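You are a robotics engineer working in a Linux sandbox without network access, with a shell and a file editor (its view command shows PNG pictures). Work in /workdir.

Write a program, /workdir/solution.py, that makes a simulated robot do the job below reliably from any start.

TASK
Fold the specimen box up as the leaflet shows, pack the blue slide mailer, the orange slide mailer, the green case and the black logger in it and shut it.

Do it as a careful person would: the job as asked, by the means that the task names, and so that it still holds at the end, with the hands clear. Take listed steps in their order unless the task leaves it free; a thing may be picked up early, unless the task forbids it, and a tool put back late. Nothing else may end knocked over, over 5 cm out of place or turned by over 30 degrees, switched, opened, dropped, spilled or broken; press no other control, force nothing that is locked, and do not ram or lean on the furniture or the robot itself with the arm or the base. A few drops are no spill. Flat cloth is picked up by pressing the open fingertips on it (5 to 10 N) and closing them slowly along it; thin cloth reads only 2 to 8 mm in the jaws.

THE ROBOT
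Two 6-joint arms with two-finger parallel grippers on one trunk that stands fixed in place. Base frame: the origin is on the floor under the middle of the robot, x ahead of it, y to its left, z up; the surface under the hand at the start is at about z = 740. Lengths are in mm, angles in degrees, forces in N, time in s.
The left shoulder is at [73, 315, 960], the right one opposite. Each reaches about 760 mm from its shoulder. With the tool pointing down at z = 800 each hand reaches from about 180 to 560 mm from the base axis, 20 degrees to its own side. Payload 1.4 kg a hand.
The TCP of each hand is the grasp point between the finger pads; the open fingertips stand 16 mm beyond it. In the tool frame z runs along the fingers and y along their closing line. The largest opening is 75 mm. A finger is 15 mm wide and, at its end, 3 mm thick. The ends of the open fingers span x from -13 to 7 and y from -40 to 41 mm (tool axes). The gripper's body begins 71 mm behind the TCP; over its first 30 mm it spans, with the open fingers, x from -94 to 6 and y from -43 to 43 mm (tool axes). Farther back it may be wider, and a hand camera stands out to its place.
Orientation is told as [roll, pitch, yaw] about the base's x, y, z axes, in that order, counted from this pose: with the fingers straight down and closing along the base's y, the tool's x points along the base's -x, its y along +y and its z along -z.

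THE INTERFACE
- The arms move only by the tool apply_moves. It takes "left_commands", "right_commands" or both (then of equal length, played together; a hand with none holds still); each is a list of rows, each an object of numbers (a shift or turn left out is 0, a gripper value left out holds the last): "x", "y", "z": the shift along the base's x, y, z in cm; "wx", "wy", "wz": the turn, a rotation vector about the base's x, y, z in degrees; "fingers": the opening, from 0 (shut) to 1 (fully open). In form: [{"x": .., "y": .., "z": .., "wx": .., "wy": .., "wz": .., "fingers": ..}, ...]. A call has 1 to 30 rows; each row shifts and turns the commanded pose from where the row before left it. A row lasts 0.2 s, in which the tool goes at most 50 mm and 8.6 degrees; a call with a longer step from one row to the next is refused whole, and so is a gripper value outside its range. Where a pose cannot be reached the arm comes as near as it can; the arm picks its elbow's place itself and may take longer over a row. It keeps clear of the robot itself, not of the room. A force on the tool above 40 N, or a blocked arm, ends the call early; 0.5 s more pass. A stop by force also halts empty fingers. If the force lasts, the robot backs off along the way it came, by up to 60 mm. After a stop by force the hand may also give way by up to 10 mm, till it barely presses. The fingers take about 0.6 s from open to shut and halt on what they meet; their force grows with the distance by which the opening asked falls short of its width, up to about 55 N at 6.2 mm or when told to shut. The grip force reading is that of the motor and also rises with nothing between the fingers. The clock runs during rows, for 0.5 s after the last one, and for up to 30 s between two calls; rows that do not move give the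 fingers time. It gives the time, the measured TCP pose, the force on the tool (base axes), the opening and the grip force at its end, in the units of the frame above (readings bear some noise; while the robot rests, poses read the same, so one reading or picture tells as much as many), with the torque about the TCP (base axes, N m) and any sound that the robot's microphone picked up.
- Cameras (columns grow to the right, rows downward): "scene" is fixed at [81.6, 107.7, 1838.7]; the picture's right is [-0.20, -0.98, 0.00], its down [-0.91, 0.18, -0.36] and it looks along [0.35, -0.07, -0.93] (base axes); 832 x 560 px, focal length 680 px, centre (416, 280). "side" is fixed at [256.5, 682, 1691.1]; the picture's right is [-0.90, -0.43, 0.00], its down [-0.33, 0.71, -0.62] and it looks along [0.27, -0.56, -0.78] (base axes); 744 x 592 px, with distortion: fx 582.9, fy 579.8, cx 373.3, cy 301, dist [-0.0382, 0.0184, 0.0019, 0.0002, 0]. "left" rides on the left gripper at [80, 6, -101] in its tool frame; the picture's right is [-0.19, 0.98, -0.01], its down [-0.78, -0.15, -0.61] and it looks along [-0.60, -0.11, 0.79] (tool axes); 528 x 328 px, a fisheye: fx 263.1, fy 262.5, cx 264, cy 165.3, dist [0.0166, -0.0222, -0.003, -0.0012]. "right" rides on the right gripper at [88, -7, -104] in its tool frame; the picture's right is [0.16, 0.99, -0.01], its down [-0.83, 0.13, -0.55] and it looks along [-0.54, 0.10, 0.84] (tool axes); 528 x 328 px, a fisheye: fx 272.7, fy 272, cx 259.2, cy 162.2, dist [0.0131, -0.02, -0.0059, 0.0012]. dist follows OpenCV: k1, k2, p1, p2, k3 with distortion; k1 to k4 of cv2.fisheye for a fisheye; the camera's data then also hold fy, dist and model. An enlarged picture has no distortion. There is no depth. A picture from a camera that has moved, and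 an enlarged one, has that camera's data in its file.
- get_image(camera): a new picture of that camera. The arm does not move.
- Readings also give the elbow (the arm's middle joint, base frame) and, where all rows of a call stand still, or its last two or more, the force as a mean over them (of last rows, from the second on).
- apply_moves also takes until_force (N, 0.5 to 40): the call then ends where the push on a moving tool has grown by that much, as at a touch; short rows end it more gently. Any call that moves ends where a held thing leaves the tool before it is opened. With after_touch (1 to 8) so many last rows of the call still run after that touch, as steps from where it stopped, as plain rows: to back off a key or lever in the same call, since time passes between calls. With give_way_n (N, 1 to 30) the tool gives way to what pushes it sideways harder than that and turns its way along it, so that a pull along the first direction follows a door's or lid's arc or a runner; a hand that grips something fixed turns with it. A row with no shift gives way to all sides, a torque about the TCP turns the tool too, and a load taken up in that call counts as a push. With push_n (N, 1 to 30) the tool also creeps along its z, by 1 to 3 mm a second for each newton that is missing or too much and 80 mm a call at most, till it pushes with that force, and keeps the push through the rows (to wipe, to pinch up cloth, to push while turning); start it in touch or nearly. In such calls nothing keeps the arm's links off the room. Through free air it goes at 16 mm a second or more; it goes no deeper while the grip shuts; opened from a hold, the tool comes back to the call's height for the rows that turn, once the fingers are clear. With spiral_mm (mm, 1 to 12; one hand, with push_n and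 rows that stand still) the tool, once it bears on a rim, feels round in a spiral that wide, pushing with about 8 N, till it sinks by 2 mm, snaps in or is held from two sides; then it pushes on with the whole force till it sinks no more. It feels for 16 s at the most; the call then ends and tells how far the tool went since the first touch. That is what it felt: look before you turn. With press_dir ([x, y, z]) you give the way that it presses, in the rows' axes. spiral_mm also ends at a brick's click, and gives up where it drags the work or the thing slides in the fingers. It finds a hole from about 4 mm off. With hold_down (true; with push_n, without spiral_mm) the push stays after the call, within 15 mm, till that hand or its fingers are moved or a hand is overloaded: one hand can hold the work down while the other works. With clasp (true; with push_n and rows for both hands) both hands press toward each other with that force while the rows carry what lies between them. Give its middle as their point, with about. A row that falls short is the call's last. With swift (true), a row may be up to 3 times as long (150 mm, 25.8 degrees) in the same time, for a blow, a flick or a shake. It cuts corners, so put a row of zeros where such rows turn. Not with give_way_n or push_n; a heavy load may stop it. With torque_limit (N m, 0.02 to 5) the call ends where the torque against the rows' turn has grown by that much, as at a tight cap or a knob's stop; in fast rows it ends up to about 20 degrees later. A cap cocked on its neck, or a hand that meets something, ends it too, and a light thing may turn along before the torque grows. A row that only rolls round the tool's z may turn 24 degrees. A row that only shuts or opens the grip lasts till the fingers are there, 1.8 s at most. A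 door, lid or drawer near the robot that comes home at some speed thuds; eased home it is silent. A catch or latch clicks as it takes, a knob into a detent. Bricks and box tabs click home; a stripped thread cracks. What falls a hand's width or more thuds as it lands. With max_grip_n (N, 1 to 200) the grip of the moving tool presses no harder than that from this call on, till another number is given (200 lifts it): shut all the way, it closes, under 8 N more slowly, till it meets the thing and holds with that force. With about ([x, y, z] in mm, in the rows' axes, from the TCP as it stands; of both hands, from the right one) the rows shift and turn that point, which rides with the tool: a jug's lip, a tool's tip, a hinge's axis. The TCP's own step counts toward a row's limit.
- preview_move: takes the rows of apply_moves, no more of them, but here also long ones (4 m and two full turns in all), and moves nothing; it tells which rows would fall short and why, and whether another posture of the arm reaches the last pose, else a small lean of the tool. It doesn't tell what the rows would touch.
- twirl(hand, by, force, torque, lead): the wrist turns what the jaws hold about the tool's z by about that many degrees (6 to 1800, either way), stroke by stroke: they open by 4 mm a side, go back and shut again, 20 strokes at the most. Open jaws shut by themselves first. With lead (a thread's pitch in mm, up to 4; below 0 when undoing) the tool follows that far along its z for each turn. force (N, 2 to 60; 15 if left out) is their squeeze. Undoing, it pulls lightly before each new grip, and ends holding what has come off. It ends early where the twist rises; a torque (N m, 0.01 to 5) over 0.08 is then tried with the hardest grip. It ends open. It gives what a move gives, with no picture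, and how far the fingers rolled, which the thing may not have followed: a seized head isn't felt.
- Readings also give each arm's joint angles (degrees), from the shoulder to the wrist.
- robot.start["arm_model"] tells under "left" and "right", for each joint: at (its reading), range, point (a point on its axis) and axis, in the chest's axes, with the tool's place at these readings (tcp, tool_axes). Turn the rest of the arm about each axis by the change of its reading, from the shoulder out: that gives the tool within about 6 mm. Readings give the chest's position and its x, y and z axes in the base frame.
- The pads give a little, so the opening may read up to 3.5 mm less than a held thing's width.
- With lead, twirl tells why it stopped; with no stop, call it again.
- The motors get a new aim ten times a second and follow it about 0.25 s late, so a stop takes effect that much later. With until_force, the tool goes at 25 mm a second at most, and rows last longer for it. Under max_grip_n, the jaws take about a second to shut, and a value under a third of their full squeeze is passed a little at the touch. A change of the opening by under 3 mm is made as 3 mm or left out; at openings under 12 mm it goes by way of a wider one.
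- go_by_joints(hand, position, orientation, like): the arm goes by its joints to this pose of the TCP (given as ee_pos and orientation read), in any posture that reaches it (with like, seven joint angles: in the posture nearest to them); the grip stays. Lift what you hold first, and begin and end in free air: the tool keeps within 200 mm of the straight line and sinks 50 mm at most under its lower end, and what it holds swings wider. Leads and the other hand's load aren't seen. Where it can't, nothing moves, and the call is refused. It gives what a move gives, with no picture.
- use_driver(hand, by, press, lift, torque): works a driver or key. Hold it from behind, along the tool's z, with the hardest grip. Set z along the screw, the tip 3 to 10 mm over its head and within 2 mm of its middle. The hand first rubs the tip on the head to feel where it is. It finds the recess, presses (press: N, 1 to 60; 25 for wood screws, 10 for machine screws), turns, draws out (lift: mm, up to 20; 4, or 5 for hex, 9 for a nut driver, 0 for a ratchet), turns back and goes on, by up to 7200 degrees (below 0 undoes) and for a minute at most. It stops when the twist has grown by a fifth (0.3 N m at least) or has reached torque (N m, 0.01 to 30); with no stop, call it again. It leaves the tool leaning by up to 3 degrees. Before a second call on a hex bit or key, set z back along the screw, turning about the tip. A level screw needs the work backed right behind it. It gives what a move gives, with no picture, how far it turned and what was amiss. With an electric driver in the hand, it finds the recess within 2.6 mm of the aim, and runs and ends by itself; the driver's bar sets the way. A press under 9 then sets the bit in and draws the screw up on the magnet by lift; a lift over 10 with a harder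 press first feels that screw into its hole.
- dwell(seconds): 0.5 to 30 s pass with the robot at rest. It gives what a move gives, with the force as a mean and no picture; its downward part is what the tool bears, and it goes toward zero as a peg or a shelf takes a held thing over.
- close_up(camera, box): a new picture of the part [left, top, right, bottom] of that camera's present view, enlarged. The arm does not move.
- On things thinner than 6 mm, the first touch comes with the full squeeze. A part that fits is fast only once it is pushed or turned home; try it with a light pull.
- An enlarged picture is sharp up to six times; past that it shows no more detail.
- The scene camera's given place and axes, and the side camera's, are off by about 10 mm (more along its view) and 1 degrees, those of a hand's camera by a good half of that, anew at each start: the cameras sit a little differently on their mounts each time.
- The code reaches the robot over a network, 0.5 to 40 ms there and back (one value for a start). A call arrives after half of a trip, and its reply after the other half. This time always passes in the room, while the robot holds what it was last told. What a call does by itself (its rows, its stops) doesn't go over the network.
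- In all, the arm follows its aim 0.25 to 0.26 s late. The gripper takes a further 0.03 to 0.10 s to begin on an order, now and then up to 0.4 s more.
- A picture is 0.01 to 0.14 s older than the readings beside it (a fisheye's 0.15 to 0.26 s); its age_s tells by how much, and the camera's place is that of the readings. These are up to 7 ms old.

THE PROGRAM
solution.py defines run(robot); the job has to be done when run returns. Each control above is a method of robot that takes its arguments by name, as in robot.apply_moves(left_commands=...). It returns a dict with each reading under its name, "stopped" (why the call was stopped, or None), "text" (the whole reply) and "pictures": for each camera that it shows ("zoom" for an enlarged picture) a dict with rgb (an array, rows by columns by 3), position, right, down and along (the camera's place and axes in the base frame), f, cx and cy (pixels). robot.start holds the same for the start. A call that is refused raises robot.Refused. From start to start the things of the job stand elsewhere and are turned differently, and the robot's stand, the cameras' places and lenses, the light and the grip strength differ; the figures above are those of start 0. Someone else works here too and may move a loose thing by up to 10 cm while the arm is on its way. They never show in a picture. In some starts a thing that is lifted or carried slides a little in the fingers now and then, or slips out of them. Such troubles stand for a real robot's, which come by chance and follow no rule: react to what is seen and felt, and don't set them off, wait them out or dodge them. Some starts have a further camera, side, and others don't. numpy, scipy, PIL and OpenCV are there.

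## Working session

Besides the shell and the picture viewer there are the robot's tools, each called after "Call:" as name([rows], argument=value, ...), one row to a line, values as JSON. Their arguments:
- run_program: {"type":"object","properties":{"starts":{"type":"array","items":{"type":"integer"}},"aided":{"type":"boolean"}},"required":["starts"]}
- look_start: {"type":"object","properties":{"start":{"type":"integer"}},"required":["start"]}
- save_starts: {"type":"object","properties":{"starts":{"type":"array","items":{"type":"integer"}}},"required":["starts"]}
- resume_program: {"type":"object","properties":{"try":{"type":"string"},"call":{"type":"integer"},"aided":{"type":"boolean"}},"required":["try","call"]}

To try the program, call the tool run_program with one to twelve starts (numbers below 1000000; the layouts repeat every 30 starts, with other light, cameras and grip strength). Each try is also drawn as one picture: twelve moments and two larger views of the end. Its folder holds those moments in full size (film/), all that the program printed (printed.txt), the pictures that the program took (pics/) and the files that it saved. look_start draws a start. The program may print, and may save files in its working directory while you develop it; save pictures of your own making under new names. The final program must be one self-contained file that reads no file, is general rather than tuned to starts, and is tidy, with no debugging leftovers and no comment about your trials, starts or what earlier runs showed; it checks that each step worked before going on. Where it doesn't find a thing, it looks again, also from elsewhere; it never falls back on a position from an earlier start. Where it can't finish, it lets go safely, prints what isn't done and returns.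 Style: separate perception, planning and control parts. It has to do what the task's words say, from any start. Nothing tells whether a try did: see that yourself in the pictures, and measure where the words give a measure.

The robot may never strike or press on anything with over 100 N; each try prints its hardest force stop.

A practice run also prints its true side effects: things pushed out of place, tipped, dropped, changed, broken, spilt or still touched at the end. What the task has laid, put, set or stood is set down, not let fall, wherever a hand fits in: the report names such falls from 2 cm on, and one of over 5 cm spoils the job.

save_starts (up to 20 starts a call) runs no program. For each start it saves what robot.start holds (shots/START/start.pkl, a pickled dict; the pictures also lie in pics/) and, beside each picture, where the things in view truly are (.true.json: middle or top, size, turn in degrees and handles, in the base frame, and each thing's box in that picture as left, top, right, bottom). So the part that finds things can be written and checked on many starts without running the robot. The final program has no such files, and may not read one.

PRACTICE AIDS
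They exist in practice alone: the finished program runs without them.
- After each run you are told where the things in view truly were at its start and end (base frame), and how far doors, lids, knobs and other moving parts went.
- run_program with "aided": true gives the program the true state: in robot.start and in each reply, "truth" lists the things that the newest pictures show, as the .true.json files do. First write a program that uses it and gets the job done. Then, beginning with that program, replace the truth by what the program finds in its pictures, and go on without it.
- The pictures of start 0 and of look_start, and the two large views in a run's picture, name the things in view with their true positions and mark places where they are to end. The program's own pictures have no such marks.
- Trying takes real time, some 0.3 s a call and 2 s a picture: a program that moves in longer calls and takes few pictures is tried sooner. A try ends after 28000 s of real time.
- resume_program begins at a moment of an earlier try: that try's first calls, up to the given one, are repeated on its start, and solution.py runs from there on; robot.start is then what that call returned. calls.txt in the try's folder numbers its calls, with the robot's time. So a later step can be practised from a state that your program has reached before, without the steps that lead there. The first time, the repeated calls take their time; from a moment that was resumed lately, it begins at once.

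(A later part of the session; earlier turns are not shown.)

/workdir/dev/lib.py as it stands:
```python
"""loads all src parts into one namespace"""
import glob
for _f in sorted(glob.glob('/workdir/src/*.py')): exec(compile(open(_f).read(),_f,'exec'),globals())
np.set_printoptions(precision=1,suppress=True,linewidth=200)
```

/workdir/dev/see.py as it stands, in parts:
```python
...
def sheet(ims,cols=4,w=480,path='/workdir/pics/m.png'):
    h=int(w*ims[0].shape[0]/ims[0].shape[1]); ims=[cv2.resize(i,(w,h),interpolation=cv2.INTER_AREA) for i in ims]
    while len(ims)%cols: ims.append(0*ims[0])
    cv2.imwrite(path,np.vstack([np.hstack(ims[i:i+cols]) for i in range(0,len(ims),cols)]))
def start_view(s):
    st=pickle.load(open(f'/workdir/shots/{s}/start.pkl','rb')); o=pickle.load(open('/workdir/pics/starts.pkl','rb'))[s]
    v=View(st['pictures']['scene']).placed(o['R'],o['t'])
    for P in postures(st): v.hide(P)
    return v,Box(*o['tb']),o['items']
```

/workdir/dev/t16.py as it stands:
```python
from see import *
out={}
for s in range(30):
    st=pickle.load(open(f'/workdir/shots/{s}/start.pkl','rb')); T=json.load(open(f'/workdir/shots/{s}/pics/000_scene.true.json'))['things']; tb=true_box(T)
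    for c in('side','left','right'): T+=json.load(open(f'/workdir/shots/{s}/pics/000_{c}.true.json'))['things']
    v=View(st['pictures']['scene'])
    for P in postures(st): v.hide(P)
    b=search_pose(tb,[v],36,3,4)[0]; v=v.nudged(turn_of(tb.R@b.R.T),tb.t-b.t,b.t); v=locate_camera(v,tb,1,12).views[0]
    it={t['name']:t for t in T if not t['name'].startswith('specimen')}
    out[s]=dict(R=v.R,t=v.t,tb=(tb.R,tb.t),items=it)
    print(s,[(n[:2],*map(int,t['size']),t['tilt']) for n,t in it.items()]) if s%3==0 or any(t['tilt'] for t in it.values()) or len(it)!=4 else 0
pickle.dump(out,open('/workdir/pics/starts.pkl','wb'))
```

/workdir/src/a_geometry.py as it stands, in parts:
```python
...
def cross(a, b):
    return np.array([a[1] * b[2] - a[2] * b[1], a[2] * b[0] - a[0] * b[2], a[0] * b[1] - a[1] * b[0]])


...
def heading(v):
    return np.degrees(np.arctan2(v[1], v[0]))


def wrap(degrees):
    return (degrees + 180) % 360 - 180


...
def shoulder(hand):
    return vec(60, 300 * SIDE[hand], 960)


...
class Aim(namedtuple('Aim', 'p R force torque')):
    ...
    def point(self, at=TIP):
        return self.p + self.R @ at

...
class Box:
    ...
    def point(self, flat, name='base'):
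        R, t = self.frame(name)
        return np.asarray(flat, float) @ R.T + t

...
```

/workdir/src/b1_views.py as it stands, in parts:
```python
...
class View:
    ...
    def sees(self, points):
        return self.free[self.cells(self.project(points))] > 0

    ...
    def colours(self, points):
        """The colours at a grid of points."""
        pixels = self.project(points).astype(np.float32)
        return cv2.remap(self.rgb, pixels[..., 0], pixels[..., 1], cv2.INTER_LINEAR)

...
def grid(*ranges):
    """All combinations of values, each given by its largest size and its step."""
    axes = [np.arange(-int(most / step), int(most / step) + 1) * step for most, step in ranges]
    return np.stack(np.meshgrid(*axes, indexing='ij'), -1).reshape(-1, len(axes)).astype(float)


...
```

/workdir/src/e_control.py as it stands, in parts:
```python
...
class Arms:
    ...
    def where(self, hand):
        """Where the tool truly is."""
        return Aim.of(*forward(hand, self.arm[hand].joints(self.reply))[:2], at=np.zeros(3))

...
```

View /workdir/pics/m.png

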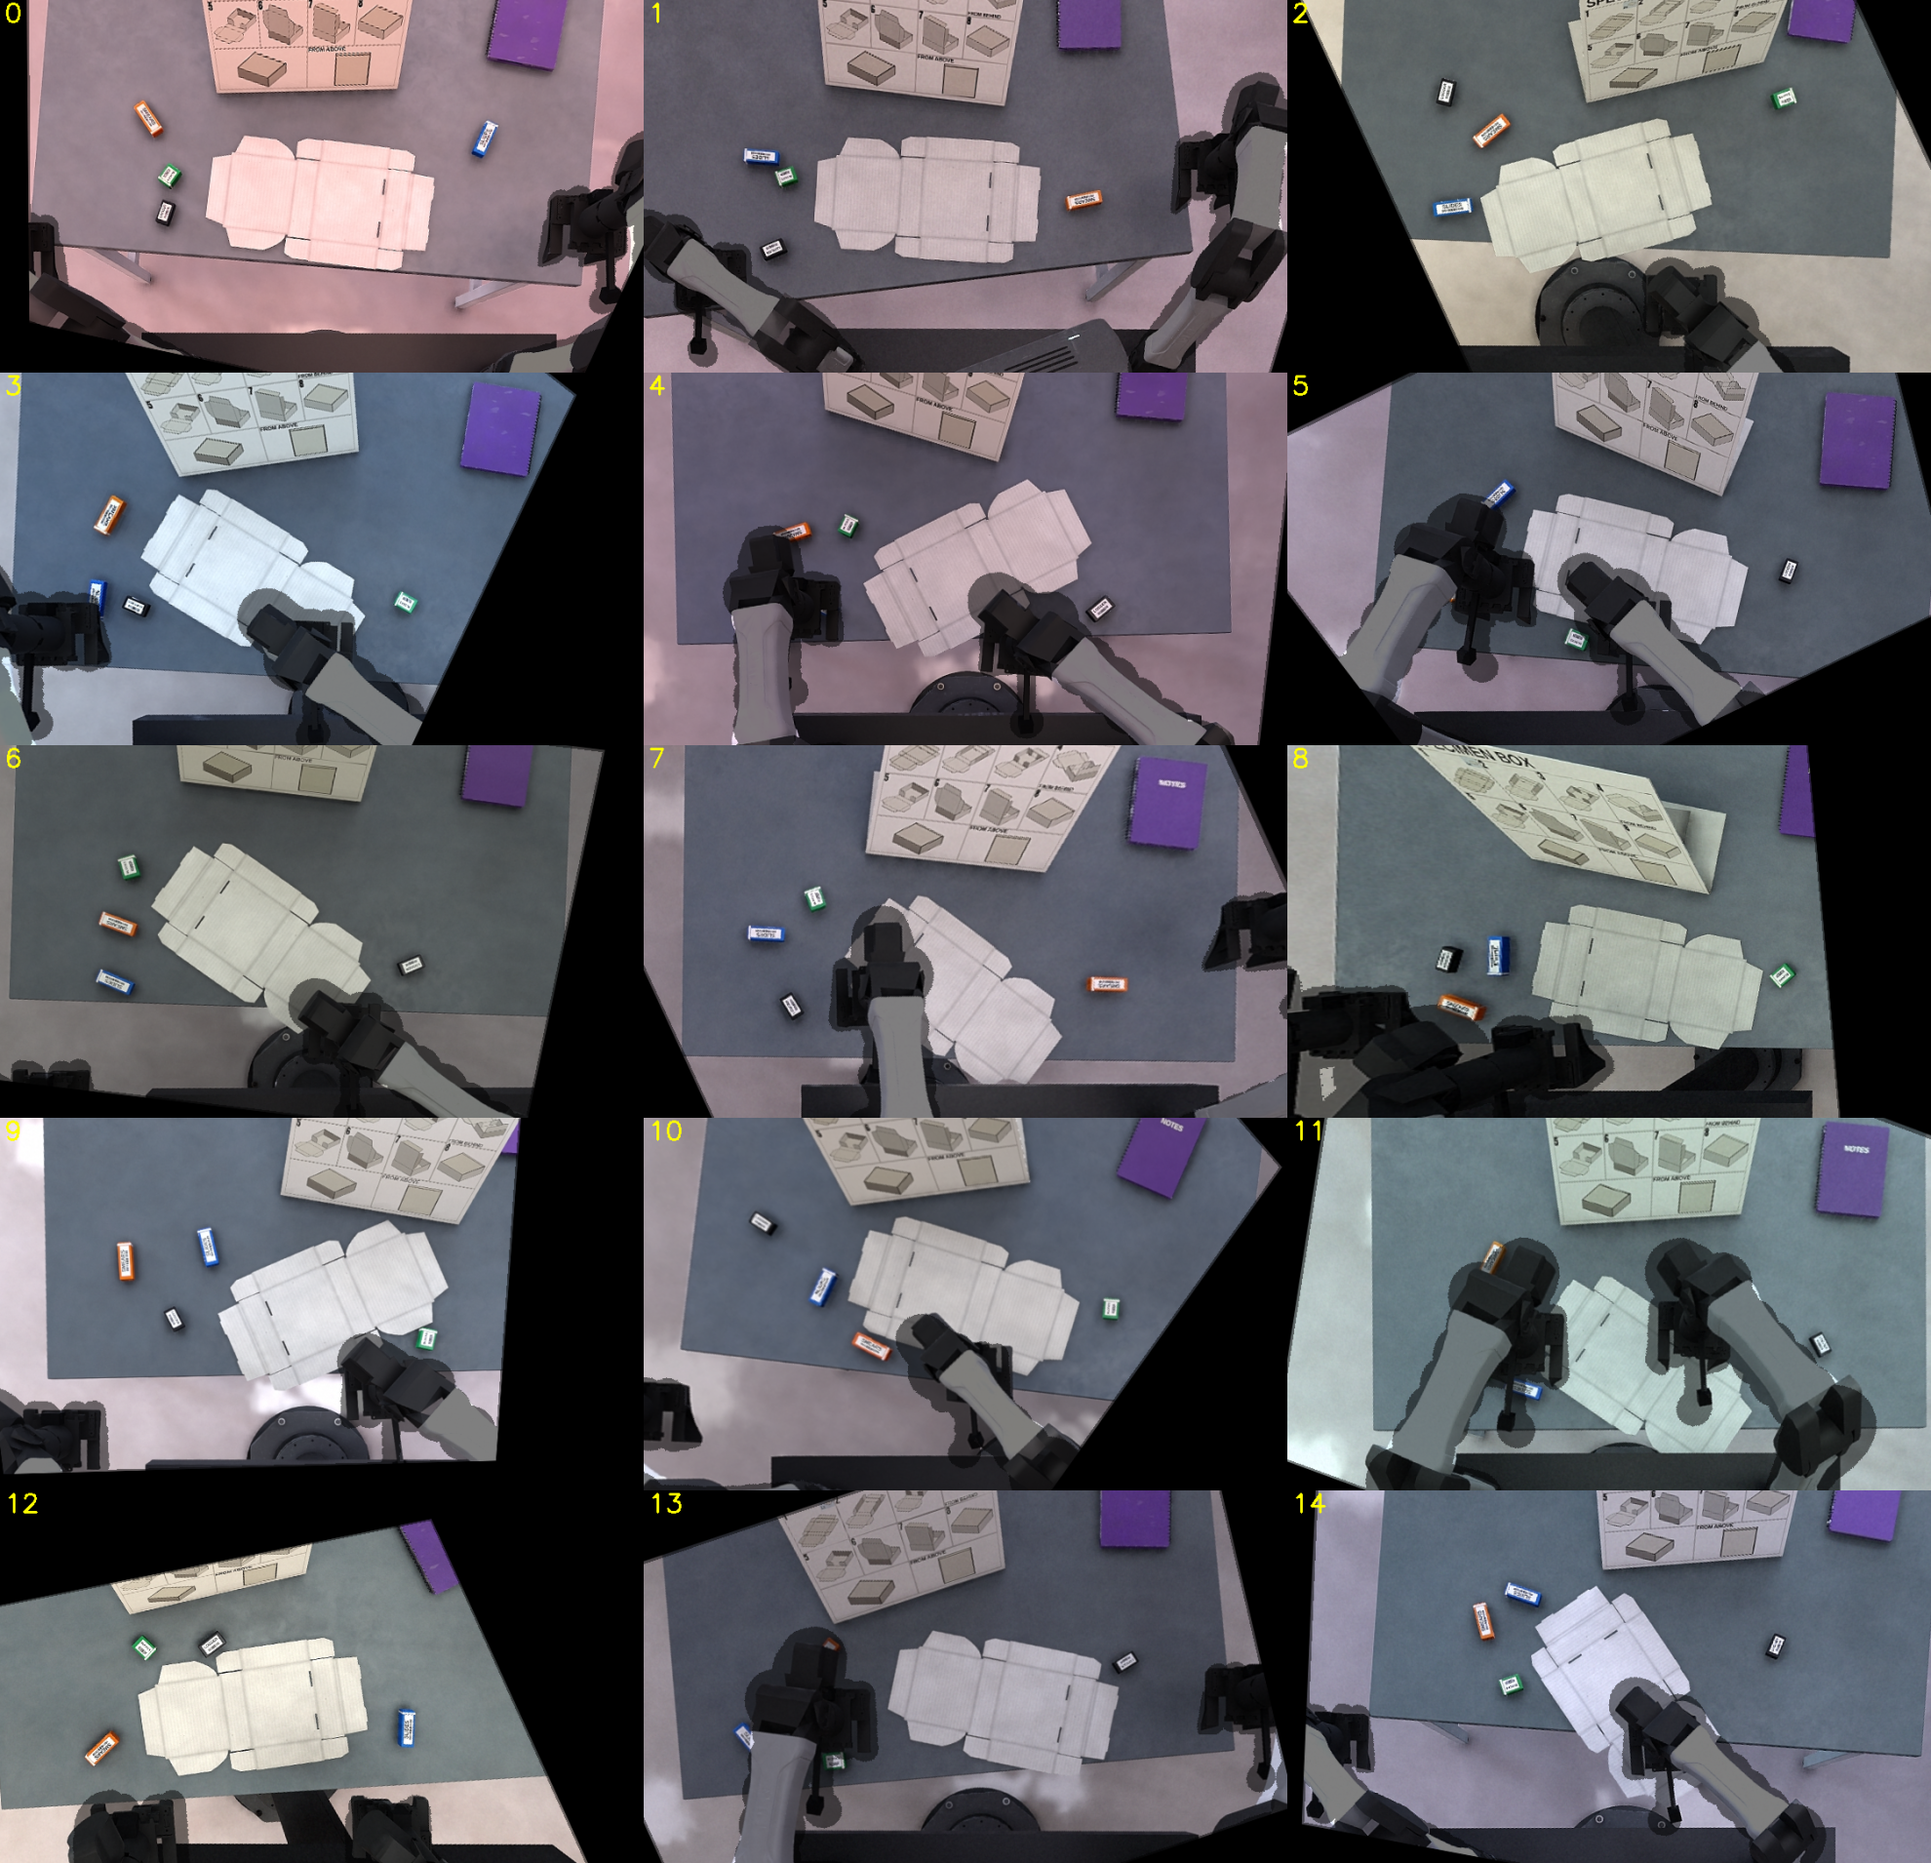

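```bash
cd /workdir/dev && cat > t18.py <<'EOF'
from see import *
for s in range(30):
    v,tb,it=start_view(s)
    o=[]
    for n,t in sorted(it.items()):
        c=vec(*t['centre']); h='left' if c[1]>0 else 'right'; d=(c-shoulder(h))[:2]
        o.append(f"{n[:3]} {np.linalg.norm(d):.0f}/{abs(wrap(2*(t['yaw']-heading(d)))/2):.0f}")
    print(s,v.t.round(-1).astype(int),int(v.focal[0]),v.rgb.shape[:2],*o)
print(it)
EOF
python3 t18.py
```

```text
0 [  90  110 1850] 680 (560, 832) bla 405/35 blu 563/22 gre 486/48 ora 627/20
1 [ -50  140 2160] 769 (560, 832) bla 363/80 blu 566/63 gre 502/90 ora 427/89
2 [ 530  200 1880] 563 (560, 832) bla 687/25 blu 423/81 gre 661/66 ora 584/52
3 [ 330  -30 1760] 512 (560, 832) bla 390/39 blu 452/45 gre 386/37 ora 604/53
4 [ 270  110 1830] 576 (560, 832) bla 341/57 blu 354/53 gre 530/28 ora 533/89
5 [ 190 -150 1820] 666 (560, 832) bla 430/12 blu 597/46 gre 319/78 ora 383/89
6 [ 380  190 1830] 674 (560, 832) bla 404/88 blu 408/33 gre 633/2 ora 521/45
7 [ 230  410 1800] 463 (560, 832) bla 321/3 blu 497/61 gre 539/8 ora 331/84
8 [ 480 -600 1590] 519 (560, 832) bla 406/34 blu 398/1 gre 357/40 ora 291/54
9 [ 340  210 1810] 742 (560, 832) bla 430/14 blu 587/12 gre 389/29 ora 591/16
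10 [ 200 -300 2090] 696 (560, 832) bla 677/38 blu 498/34 gre 442/6 ora 356/69
11 [ 120   30 1830] 541 (560, 832) bla 385/49 blu 262/83 gre 299/63 ora 552/29
12 [ 750  340 1710] 654 (560, 832) bla 533/54 blu 374/27 gre 549/30 ora 392/88
13 [ 290   50 1850] 627 (560, 832) bla 488/56 blu 393/2 gre 263/85 ora 507/46
14 [ 150   30 2180] 769 (560, 832) bla 526/19 blu 645/76 gre 436/68 ora 583/10
15 [ 590   70 1820] 570 (560, 832) bla 292/23 blu 587/32 gre 580/52 ora 435/77
16 [ 630  -80 1770] 700 (560, 832) bla 336/77 blu 522/1 gre 396/67 ora 333/31
17 [ 110 -130 1770] 761 (560, 832) bla 255/46 blu 361/13 gre 475/42 ora 399/77
18 [ 410  320 2170] 624 (560, 832) bla 545/73 blu 365/80 gre 391/17 ora 451/53
19 [ 560  160 1800] 620 (560, 832) bla 539/74 blu 440/42 gre 578/12 ora 394/81
20 [ 300  -20 1770] 656 (560, 832) bla 457/40 blu 403/56 gre 267/45 ora 590/21
21 [ 750  230 2070] 769 (560, 832) bla 440/5 blu 258/12 gre 429/28 ora 381/32
22 [ 170  280 1840] 736 (560, 832) bla 407/8 blu 408/34 gre 497/79 ora 399/56
23 [ 570 -110 1710] 627 (560, 832) bla 448/62 blu 261/67 gre 190/51 ora 381/33
24 [ 260  180 1820] 769 (560, 832) bla 483/17 blu 602/90 gre 247/65 ora 435/58
25 [ 310  160 1830] 670 (560, 832) bla 579/87 blu 346/27 gre 507/33 ora 355/20
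26 [ 300  240 1840] 442 (560, 832) bla 613/90 blu 427/44 gre 441/15 ora 551/36
27 [ 620  120 1780] 717 (560, 832) bla 586/41 blu 411/54 gre 341/15 ora 586/48
28 [ 390  250 1790] 465 (560, 832) bla 375/66 blu 590/74 gre 591/25 ora 500/11
29 [  70  220 2130] 769 (560, 832) bla 535/87 blu 497/87 gre 356/12 ora 249/45
{'blue slide mailer': {'name': 'blue slide mailer', 'centre': [455.0, 601.0, 759.0], 'size': [79.0, 28.0, 19.0], 'yaw': 124.0, 'tilt': 0, 'foot_top_z': [750.0, 768.0], 'box': [495, 199, 522, 225]}, 'orange slide mailer': {'name': 'orange slide mailer', 'centre': [300.0, 365.0, 759.0], 'size': [79.0, 28.0, 19.0], 'yaw': 150.0, 'tilt': 0, 'foot_top_z': [750.0, 768.0], 'box': [458, 111, 501, 162]}, 'green case': {'name': 'green case', 'centre': [335.0, -74.0, 759.0], 'size': [47.0, 36.0, 19.0], 'yaw': -153.0, 'tilt': 0, 'foot_top_z': [750.0, 769.0], 'box': [166, 97, 210, 142]}, 'black logger': {'name': 'black logger', 'centre': [575.0, 446.0, 758.0], 'size': [54.0, 31.0, 16.0], 'yaw': 109.0, 'tilt': 0, 'foot_top_z': [750.0, 766.0], 'box': [440, 239, 456, 255]}}
```

Call:
save_starts(starts=[30,61,92,123,154,185,216,247,278,309,340,371,402,433,464,495,526,557,588,619])

```text
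shots/30: start.pkl, pics/000_scene.true.json, pics/000_right.true.json, pics/000_left.true.json, pics/000_side.true.json
shots/61: start.pkl, pics/000_scene.true.json, pics/000_right.true.json, pics/000_left.true.json, pics/000_side.true.json
shots/92: start.pkl, pics/000_scene.true.json, pics/000_right.true.json, pics/000_left.true.json, pics/000_side.true.json
shots/123: start.pkl, pics/000_scene.true.json, pics/000_right.true.json, pics/000_left.true.json, pics/000_side.true.json
shots/154: start.pkl, pics/000_scene.true.json, pics/000_right.true.json, pics/000_left.true.json, pics/000_side.true.json
shots/185: start.pkl, pics/000_scene.true.json, pics/000_right.true.json, pics/000_left.true.json, pics/000_side.true.json
shots/216: start.pkl, pics/000_scene.true.json, pics/000_right.true.json, pics/000_left.true.json, pics/000_side.true.json
shots/247: start.pkl, pics/000_scene.true.json, pics/000_right.true.json, pics/000_left.true.json, pics/000_side.true.json
shots/278: start.pkl, pics/000_scene.true.json, pics/000_right.true.json, pics/000_left.true.json, pics/000_side.true.json
shots/309: start.pkl, pics/000_scene.true.json, pics/000_right.true.json, pics/000_left.true.json, pics/000_side.true.json
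shots/340: start.pkl, pics/000_scene.true.json, pics/000_right.true.json, pics/000_left.true.json, pics/000_side.true.json
shots/371: start.pkl, pics/000_scene.true.json, pics/000_right.true.json, pics/000_left.true.json, pics/000_side.true.json
shots/402: start.pkl, pics/000_scene.true.json, pics/000_right.true.json, pics/000_left.true.json, pics/000_side.true.json
shots/433: start.pkl, pics/000_scene.true.json, pics/000_right.true.json, pics/000_left.true.json, pics/000_side.true.json
shots/464: start.pkl, pics/000_scene.true.json, pics/000_right.true.json, pics/000_left.true.json, pics/000_side.true.json
shots/495: start.pkl, pics/000_scene.true.json, pics/000_right.true.json, pics/000_left.true.json, pics/000_side.true.json
shots/526: start.pkl, pics/000_scene.true.json, pics/000_right.true.json, pics/000_left.true.json, pics/000_side.true.json
shots/557: start.pkl, pics/000_scene.true.json, pics/000_right.true.json, pics/000_left.true.json, pics/000_side.true.json
shots/588: start.pkl, pics/000_scene.true.json, pics/000_right.true.json, pics/000_left.true.json, pics/000_side.true.json
shots/619: start.pkl, pics/000_scene.true.json, pics/000_right.true.json, pics/000_left.true.json, pics/000_side.true.json
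```

```bash
cd /workdir/dev && sed -i 's/for s in range(30):/for s in [*range(30),*range(30,620,31)]:/' t16.py && sed -i "s/if s%3==0 or /if /" t16.py && python3 t16.py && cat > t18.py <<'EOF'
from see import *
for s in range(30,620,31):
    v,tb,it=start_view(s); v0,tb0,it0=start_view(s%30)
    o=[]
    for n,t in sorted(it.items()):
        c=vec(*t['centre']); h='left' if c[1]>0 else 'right'; d=(c-shoulder(h))[:2]
        o.append(f"{n[:3]} {np.linalg.norm(d):.0f}/{abs(wrap(2*(t['yaw']-heading(d)))/2):.0f}")
    print(s,v.t.round(-1).astype(int),int(v.focal[0]),(tb.t-tb0.t).round(),*o)
EOF
python3 t18.py
```

```text
30 [ 230  280 1870] 680 [0. 0. 0.] bla 405/35 blu 563/22 gre 486/48 ora 627/20
61 [ 120  160 1860] 700 [0. 0. 0.] bla 363/80 blu 566/63 gre 502/90 ora 427/89
92 [ 780  270 2140] 769 [0. 0. 0.] bla 687/25 blu 423/81 gre 661/66 ora 584/52
123 [ 220  150 1780] 681 [0. 0. 0.] bla 390/39 blu 452/45 gre 386/37 ora 604/53
154 [ 350  600 2080] 709 [0. 0. 0.] bla 341/57 blu 354/53 gre 530/28 ora 533/89
185 [ 390  330 1830] 373 [0. 0. 0.] bla 430/12 blu 597/46 gre 319/78 ora 383/89
216 [ 360  100 1860] 459 [0. 0. 0.] bla 404/88 blu 408/33 gre 633/2 ora 521/45
247 [ 210  320 1820] 454 [0. 0. 0.] bla 321/3 blu 497/61 gre 539/8 ora 331/84
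278 [ 180  160 1850] 752 [0. 0. 0.] bla 406/34 blu 398/1 gre 357/40 ora 291/54
309 [ 340   40 1740] 659 [0. 0. 0.] bla 430/14 blu 586/12 gre 389/30 ora 590/16
340 [ 220  260 1810] 613 [0. 0. 0.] bla 677/38 blu 498/34 gre 442/6 ora 356/69
371 [  90  -30 1800] 604 [0. 0. 0.] bla 385/49 blu 262/83 gre 299/63 ora 552/29
402 [  90  390 2070] 761 [0. 0. 0.] bla 533/54 blu 374/27 gre 549/30 ora 392/88
433 [ 320   70 1880] 608 [0. 0. 0.] bla 488/56 blu 393/2 gre 263/85 ora 507/46
464 [ 400 -290 1710] 488 [0. 0. 0.] bla 526/19 blu 645/76 gre 436/68 ora 583/10
495 [ 200 -100 1770] 660 [0. 1. 0.] bla 292/23 blu 587/32 gre 580/52 ora 435/77
526 [ 660   10 2110] 769 [0. 0. 0.] bla 336/77 blu 522/1 gre 396/67 ora 333/31
557 [  60   40 1740] 740 [0. 0. 0.] bla 255/46 blu 361/13 gre 475/42 ora 399/77
588 [ 220  560 2080] 769 [0. 0. 0.] bla 545/73 blu 365/80 gre 392/17 ora 451/53
619 [ 250 -130 1740] 650 [0. 0. 0.] bla 539/74 blu 440/42 gre 578/12 ora 394/81
```

```bash
cd /workdir/dev && echo "ALL=[*range(30),*range(30,620,31)]" >> see.py && cat > t19.py <<'EOF'
from see import *
ims=[]
for s in ALL[::2]:
    v,tb,it=start_view(s)
    for n,t in sorted(it.items()):
        c=vec(*t['centre']); X,Y=np.meshgrid(np.arange(60,-60,-1.),np.arange(60,-60,-1.),indexing='ij')
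        ims.append(v.colours(c+np.stack([X,Y,0*X],-1))[...,::-1].clip(0,255).astype(np.uint8))
sheet(ims,12,120)
EOF
python3 t19.py
```

```text
(no output)
```

View /workdir/pics/m.png

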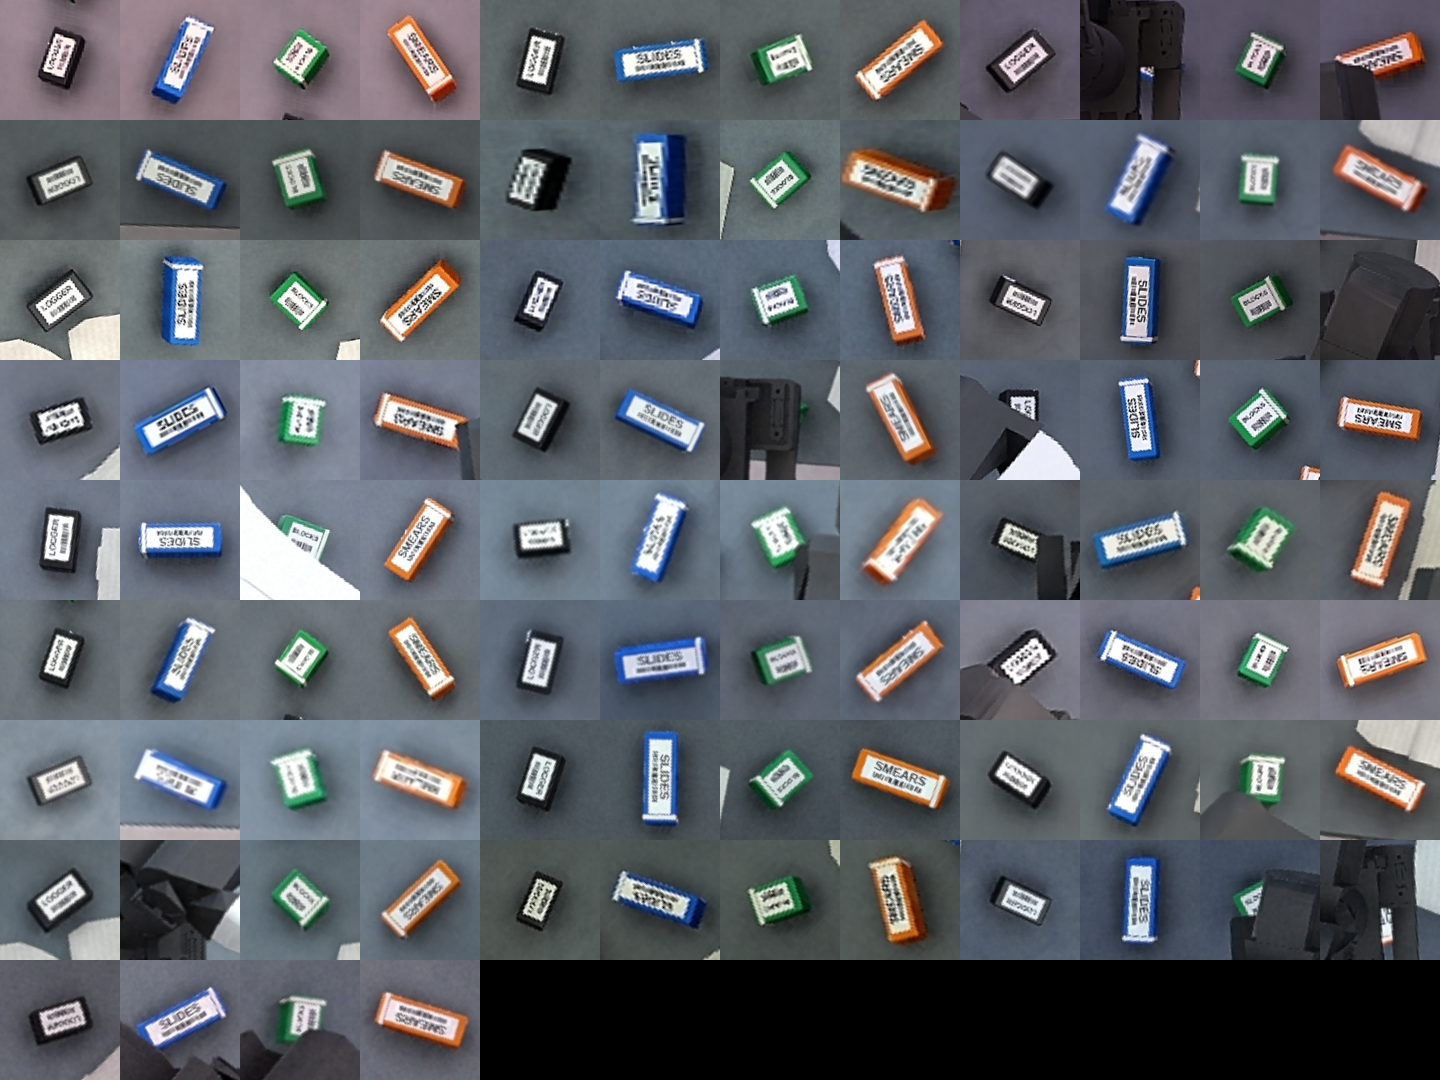

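```bash
cd /workdir && cat > src/b2_table.py <<'EOF'
# ======================================================================================
# Perception: the table and the loose things on it
# ======================================================================================

ITEM_SIZES = {'blue slide mailer': vec(84, 30, 18), 'orange slide mailer': vec(84, 30, 18),
              'green case': vec(49, 36, 18), 'black logger': vec(56, 33, 17)}
LEAFLET_HALF = vec(110, 212, 150)


class Block(namedtuple('Block', 'middle half R')):
    """A thing that is near enough to a cuboid."""

    def corners(self):
        return self.middle + (grid(*[(1, 1)] * 3) * self.half) @ self.R.T

    def distances(self, points):
        beyond = np.abs((points - self.middle) @ self.R) - self.half
        return np.linalg.norm(np.maximum(beyond, 0), axis=-1) + np.minimum(beyond.max(-1), 0)


def ramp(values, low, high):
    return np.clip((values - low) / (high - low), 0, 1).astype(np.float32)


def on_card(box, points, margin):
    """Which points lie under or beside a panel, seen from above."""
    under = np.zeros(points.shape[:-1], bool)
    for name, panel in PANELS.items():
        corners = box.local(box.point(np.pad(panel.outline, ((0, 0), (0, 1))), name))[:, :2]
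        local = box.local(points)[..., :2]
        under |= ((local > corners.min(0) - margin) & (local < corners.max(0) + margin)).all(-1)
    return under


def table_colour(view, box, around):
    """The commonest colour beside the box, within a hand's length of a point."""
    points = around + grid((150, 8), (300, 8), (0, 1))
    points = points[view.sees(points) & ~on_card(box, points, 12)]
    colours = np.log(view.colours(points[None])[0] + 15)
    alike = np.abs(colours[::5, None] - colours).max(-1) < 0.1
    return np.median(colours[alike[alike.sum(1).argmax()]], axis=0)


class TopView:
    """A picture laid on a level plane. Its colours are told as log ratios to the table's."""

    def __init__(self, view, table, middle, half, cell):
        rows, columns = (np.arange(-h, h + 0.1, cell) for h in half)
        self.points = middle + np.stack(np.broadcast_arrays(rows[:, None], columns, 0.0), -1)
        self.cell, self.seen = cell, view.sees(self.points)
        self.tone = np.log(view.colours(self.points) + 15) - table
        light = self.tone.mean(-1)
        self.bare = ramp(np.abs(light + 0.03), 0.42, 0.26) * ramp(np.ptp(self.tone, axis=-1), 0.2, 0.1) * self.seen
        self.white = ramp(self.tone.min(-1), 0.1, 0.4) * self.seen

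    def at(self, values, points):
        cells = (points - self.points[0, 0]) / self.cell
        return map_coordinates(values.astype(np.float32), [cells[..., 0], cells[..., 1]], order=1)

    def coloured_like(self, name):
        red, green, blue = np.moveaxis(self.tone, -1, 0)
        return self.seen * {'blue': ramp(blue - red, 0.2, 0.6) * ramp(green - red, 0, 0.15),
                            'orange': ramp(red - blue, 0.4, 0.8) * ramp(red - green, 0.25, 0.45),
                            'green': ramp(green - np.maximum(red, blue), 0.06, 0.25),
                            'black': ramp(self.tone.max(-1), -0.1, -0.4)}[name.split()[0]]


def find_item(top, name, where, yaws):
    """The likeliest place of an item, a coloured rim round a white label, and how well it matches (1: fully)."""
    size, colour = ITEM_SIZES[name], top.coloured_like(name)
    span = np.arange(-int(72 / top.cell), int(72 / top.cell) + 1) * top.cell

    def mean(values, mask):
        return cv2.filter2D(values, -1, (mask / mask.sum()).astype(np.float32), borderType=cv2.BORDER_CONSTANT)

    best, most = None, -np.inf
    for yaw in yaws:
        along, across = span[:, None] * cos(yaw) + span * sin(yaw), span * cos(yaw) - span[:, None] * sin(yaw)
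        beyond = np.maximum(np.abs(along) - size[0] / 2, np.abs(across) - size[1] / 2)
        label = (np.abs(along) < 0.34 * size[0]) & (np.abs(across) < 0.36 * size[1])
        match = mean(colour, (beyond < 0) & ~label) * (0.5 + mean(np.maximum(top.white, 0.2 * colour), label))
        match -= 0.3 * mean(colour, np.abs(beyond - 3) < 3) + 1.5 * mean(colour, np.abs(beyond - 19) < 4)
        match = np.where(where & (mean(top.seen.astype(np.float32), beyond < 2) > 0.97), match, -1)
        if match.max() > most:
            middle = top.points.reshape(-1, 3)[match.argmax()] - size[2] / 2 * W
            best, most = Block(middle, size / 2, rot(yaw * W)), match.max()
    return best, most


def find_table_edge(top, box):
    """A point on the table's near edge, and the level direction from it onto the table."""
    usable = top.seen & ~on_card(box, top.points, 8)
    tone = cv2.blur(top.tone, (5, 3))
    change = np.roll(tone, -3, 0) - np.roll(tone, 3, 0)
    step = ramp(np.abs(change).max(-1) + 2 * np.ptp(change, axis=-1), 0.05, 0.3) * np.roll(usable, 3, 0) * np.roll(usable, -3, 0)
    step *= np.roll(top.bare, -5, 0) * ramp(np.ptp(np.roll(tone, -5, 0), axis=-1), 0.15, 0.03)
    lines, ys = grid((150, 3), (15, 0.5)) + (290, 0), np.arange(-500, 700, 10.0)
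    xs = lines[:, :1] - np.tan(np.radians(lines[:, 1:])) * ys
    x, turn = lines[top.at(step, np.stack(np.broadcast_arrays(xs, ys, 0.0), -1)).sum(1).argmax()]
    return vec(x, 0, top.points[0, 0, 2]), rot(turn * W) @ U


def find_leaflet(top, box):
    """The space behind the leaflet's foot, a straight border between the table and a bright face; None if there is none."""
    off_card = ~on_card(box, top.points, 5)
    face = ramp(cv2.dilate(top.tone.mean(-1), np.ones((3, 3))), 0.2, 0.4) * top.seen * off_card
    step = (np.roll(face, -3, 0) + np.roll(face, -12, 0)) * np.roll(1 - face, 3, 0) * top.seen / 2
    step = cv2.dilate(step.astype(np.float32), np.ones((3, 1)))
    middles = top.points[::2, ::5][top.points[::2, ::5, 0] > 480]
    best, most = None, 0.3
    for (turn,) in grid((36, 1.5)):
        R = rot(turn * W)
        match = top.at(step, middles[:, None] + np.linspace(-1, 1, 22)[:, None] * (LEAFLET_HALF[1] - 8) * R[:, 1]).mean(1)
        if match.max() > most:
            foot = middles[match > match.max() - 0.02].mean(0)
            best, most = Block(foot + R @ (LEAFLET_HALF * (1, 0, 1)), LEAFLET_HALF, R), match.max()
    return best
EOF
cd dev && cat > t20.py <<'EOF'
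from see import *
import sys
ims=[];out={}
for s in (map(int,sys.argv[1:]) if sys.argv[1:] else ALL):
    v,tb,it=start_view(s); t0=time.time(); z=tb.t[2]-1.5
    col=table_colour(v,tb,tb.t+100*U); top=TopView(v,col,vec(520,80,z),(420,740),2.)
    e,n=find_table_edge(top,tb); t1=time.time(); lf=find_leaflet(top,tb); t2=time.time()
    hi=TopView(v,col,vec(500,80,z+18),(350,700),2.); where=((hi.points-e)@n>0)&(lf.distances(hi.points)>5); o=''
    im=(v.colours(top.points)[...,::-1].clip(0,255)).astype(np.uint8).copy(); im[...,1]=np.clip(im[...,1]+30*top.bare,0,255)
    px=lambda P:((P-top.points[0,0])[...,1::-1]/2).astype(np.int32)
    B=[lf]
    for name in ITEM_SIZES:
        b,m=find_item(hi,name,where,np.arange(0,180,15)); t=it.get(name)
        if t:
            d=np.linalg.norm((b.middle-t['centre'])[:2]); o+=f" {name[:3]} {m:.2f}"+(f"/{d:.0f}/{wrap(2*(heading(b.R[:,0])-t['yaw']))/2:.0f}" if d<30 else 'X' if v.sees(Block(vec(*t['centre']),b.half+3,rot(t['yaw']*W)).corners()).all() else 'h')
        if m>.2: B.append(b)
    for b in B: cv2.polylines(im,[cv2.convexHull(px(b.corners()))],True,(0,0,255),2)
    cv2.polylines(im,[px(e+np.outer([-700,700],cross(W,n)))],False,(0,255,255),1)
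    im=im[::-1,::-1].copy(); cv2.putText(im,str(s),(5,30),0,1.2,(0,255,255),2); ims.append(im)
    print(s,int(e[0]),round(heading(n),1),(lf.middle-lf.R[:,0]*110)[:2].astype(int),round(heading(lf.R[:,0])),o)
    out[s]=dict(edge=(e,n),leaflet=tuple(lf))
print(t1-t0,t2-t1,time.time()-t2)
sheet(ims[:30],5,380)
if not sys.argv[1:]: pickle.dump(out,open('/workdir/pics/survey.pkl','wb'))
EOF
python3 t20.py
```

```text
0 323 -4.5 [736  90] 2  blu 0.64/6/-6 ora 0.47/8/-4 gre 0.92/1/6 bla 0.61/2/4
1 311 6.5 [727 167] -7  blu 0.69/5/4 ora 0.59/3/3 gre 0.96/1/-4 bla 0.54/1/7
2 368 -2.5 [ 757 -102] 13  blu 0.59/4/-7 ora 0.59/4/5 gre 0.81/1/-5 bla 0.73/3/-1
3 233 -2.5 [734 176] 9  blu 0.25/19/38 ora 0.60/5/0 gre 1.05/2/-1 bla 0.60/3/-6
4 329 1.5 [800 176] -16  blu 0.08h ora 0.24/19/-48 gre 0.88/2/-4 bla 0.58/1/5
5 272 -4.0 [740 -20] -23  blu 0.32/24/1 ora 0.00h gre 0.47/4/-23 bla 0.88/2/6
6 332 -1.5 [840 168] -6  blu 0.66/6/-7 ora 0.70/4/5 gre 0.76/4/-1 bla 0.55/9/7
7 218 -1.0 [673  76] -6  blu 0.69/6/3 ora 0.70/13/2 gre 0.82/5/-4 bla 0.63/4/-2
8 242 -0.5 [646  38] -12  blu 0.52/12/16 ora 0.46/20/-11 gre 0.89/1/4 bla 0.42/2/3
9 356 1.0 [734 -60] -9  blu 0.81/8/2 ora 0.79/6/-4 gre 0.96/1/-2 bla 0.92/3/3
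10 329 -6.5 [772 110] 9  blu 0.53/9/-5 ora 0.67/6/-3 gre 0.92/2/5 bla 0.63/1/3
11 218 0.0 [712 -45] 4  blu 0.13h ora 0.04h gre 0.00h bla 0.72/3/2
12 254 3.0 [706 296] 12  blu 0.64/1/2 ora 0.73/6/1 gre 0.89/1/-2 bla 0.41/12/-82
13 287 5.0 [702 160] 20  blu 0.26/13/-41 ora 0.00h gre 0.09h bla 0.93/3/-2
14 380 -3.5 [ 780 -145] 6  blu 0.68/3/4 ora 0.82/4/1 gre 0.89/1/-4 bla 0.83/3/-7
15 314 6.0 [696  10] -2  blu 0.57/5/-6 ora 0.83/6/-2 gre 0.70/6/80 bla 0.55/4/1
16 233 -5.0 [656 -13] -20  blu 0.66/6/3 ora 0.00h gre 0.90/3/2 bla 0.67/2/-5
17 266 2.0 [681 -12] 4  blu 0.06h ora 0.64/5/-5 gre 0.29/14/-27 bla 0.43/17/87
18 203 -5.5 [704 160] -20  blu 0.53/7/3 ora 0.25/18/2 gre 0.78/1/8 bla 0.45/1/-2
19 284 5.5 [723  28] 13  blu 0.63/6/5 ora 0.50/1/-7 gre 1.01/1/7 bla 0.74/3/1
20 248 -3.5 [721  46] 0  blu 0.71/7/-4 ora 0.84/8/2 gre 0.11h bla 0.72/2/-4
21 209 7.0 [574 315] 3  blu 0.12h ora 0.22h gre 0.88/2/4 bla 0.28X
22 224 4.5 [634 270] -7  blu 0.66/0/-7 ora 0.66/1/-6 gre 0.92/2/4 bla 0.37h
23 218 3.0 [628 130] -6  blu 0.65/9/-4 ora 0.62/6/-4 gre 0.78/4/-89 bla 0.57/1/-6
24 221 -7.5 [670   5] -12  blu 0.71/3/-1 ora 0.58/1/3 gre 0.09h bla 0.54/0/-8
25 287 -1.5 [774 193] -7  blu 0.84/2/2 ora 0.64/1/4 gre 0.84/1/-2 bla 0.59/2/-6
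26 359 -2.0 [813  52] 0  blu 0.50/1/4 ora 0.48/11/7 gre 0.13/26/-71 bla 0.68/1/-6
27 242 -5.0 [682  43] 0  blu 0.89/7/2 ora 0.66/6/6 gre 1.03/1/-4 bla 0.65/1/3
28 359 0.0 [784 -35] -10  blu 0.64/5/0 ora 0.56/5/4 gre 0.73/0/3 bla 0.55/9/-66
29 230 0.0 [728 230] -4  blu 0.20/4/26 ora 0.19/17/30 gre 0.00h bla 0.80/4/-4
30 323 -4.5 [734  90] 2  blu 0.65/4/-6 ora 0.70/4/-4 gre 1.01/1/6 bla 0.73/2/4
61 302 7.0 [726 165] -6  blu 0.69/5/4 ora 0.68/3/3 gre 0.91/1/-4 bla 0.63/3/7
92 371 -2.0 [ 757 -106] 12  blu 0.55/6/8 ora 0.56/4/5 gre 0.70/3/-5 bla 0.65/1/-1
123 236 -2.5 [734 175] 7  blu 0.58/5/8 ora 0.61/4/0 gre 0.09h bla 0.83/4/-6
154 332 1.0 [798 166] -16  blu 0.56/1/-7 ora 0.56/1/-3 gre 0.82/2/-4 bla 0.35h
185 272 -4.5 [737 -27] -23  blu 0.73/1/1 ora 0.60/2/4 gre 0.00h bla 0.80/2/6
216 335 -1.5 [840 175] -6  blu 0.53/8/-7 ora 0.46/7/5 gre 0.64/4/-76 bla 0.50/2/7
247 215 -1.0 [672  70] -6  blu 0.78/6/3 ora 0.62/11/2 gre 0.80/5/-4 bla 0.69/4/-2
278 242 -1.0 [642  15] -10  blu 0.81/6/1 ora 0.68/6/4 gre 0.98/2/4 bla 0.85/1/3
309 356 1.5 [735 -64] -9  blu 0.82/6/2 ora 0.70/5/-4 gre 0.98/1/-2 bla 0.56/4/48
340 326 -6.0 [772 105] 9  blu 0.72/7/-5 ora 0.70/4/-3 gre 0.73/1/5 bla 0.86/1/3
371 221 0.5 [708 -45] 3  blu 0.83/6/3 ora 0.25/27/12 gre 1.06/2/-4 bla 0.91/4/2
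402 248 3.5 [870 290] 10  blu 0.06h ora 0.49/1/1 gre 0.72/4/-2 bla 0.19/22/-67
433 290 5.0 [700 162] 20  blu 0.23/13/-41 ora 0.25h gre 0.22/14/-7 bla 0.83/3/-2
464 383 -4.5 [ 780 -150] 6  blu 0.78/8/4 ora 0.66/6/1 gre 0.81/1/-4 bla 0.90/1/-7
495 320 6.0 [700  14] -3  blu 0.50/2/-6 ora 0.04h gre 0.82/7/-85 bla 0.56/2/1
526 227 -5.0 [656 -20] -21  blu 0.77/6/3 ora 0.00h gre 0.09h bla 0.63/2/-5
557 266 2.0 [680 -15] 4  blu 0.11h ora 0.64/11/-5 gre 0.82/6/3 bla 0.74/1/-3
588 203 -6.0 [704 160] -21  blu 0.39/12/3 ora 0.64/8/2 gre 0.25/14/-82 bla 0.65/1/-2
619 278 5.0 [724  30] 15  blu 0.67/11/5 ora 0.11h gre 0.96/1/7 bla 0.90/2/1
0.3677253723144531 0.9572572708129883 3.1055455207824707
```

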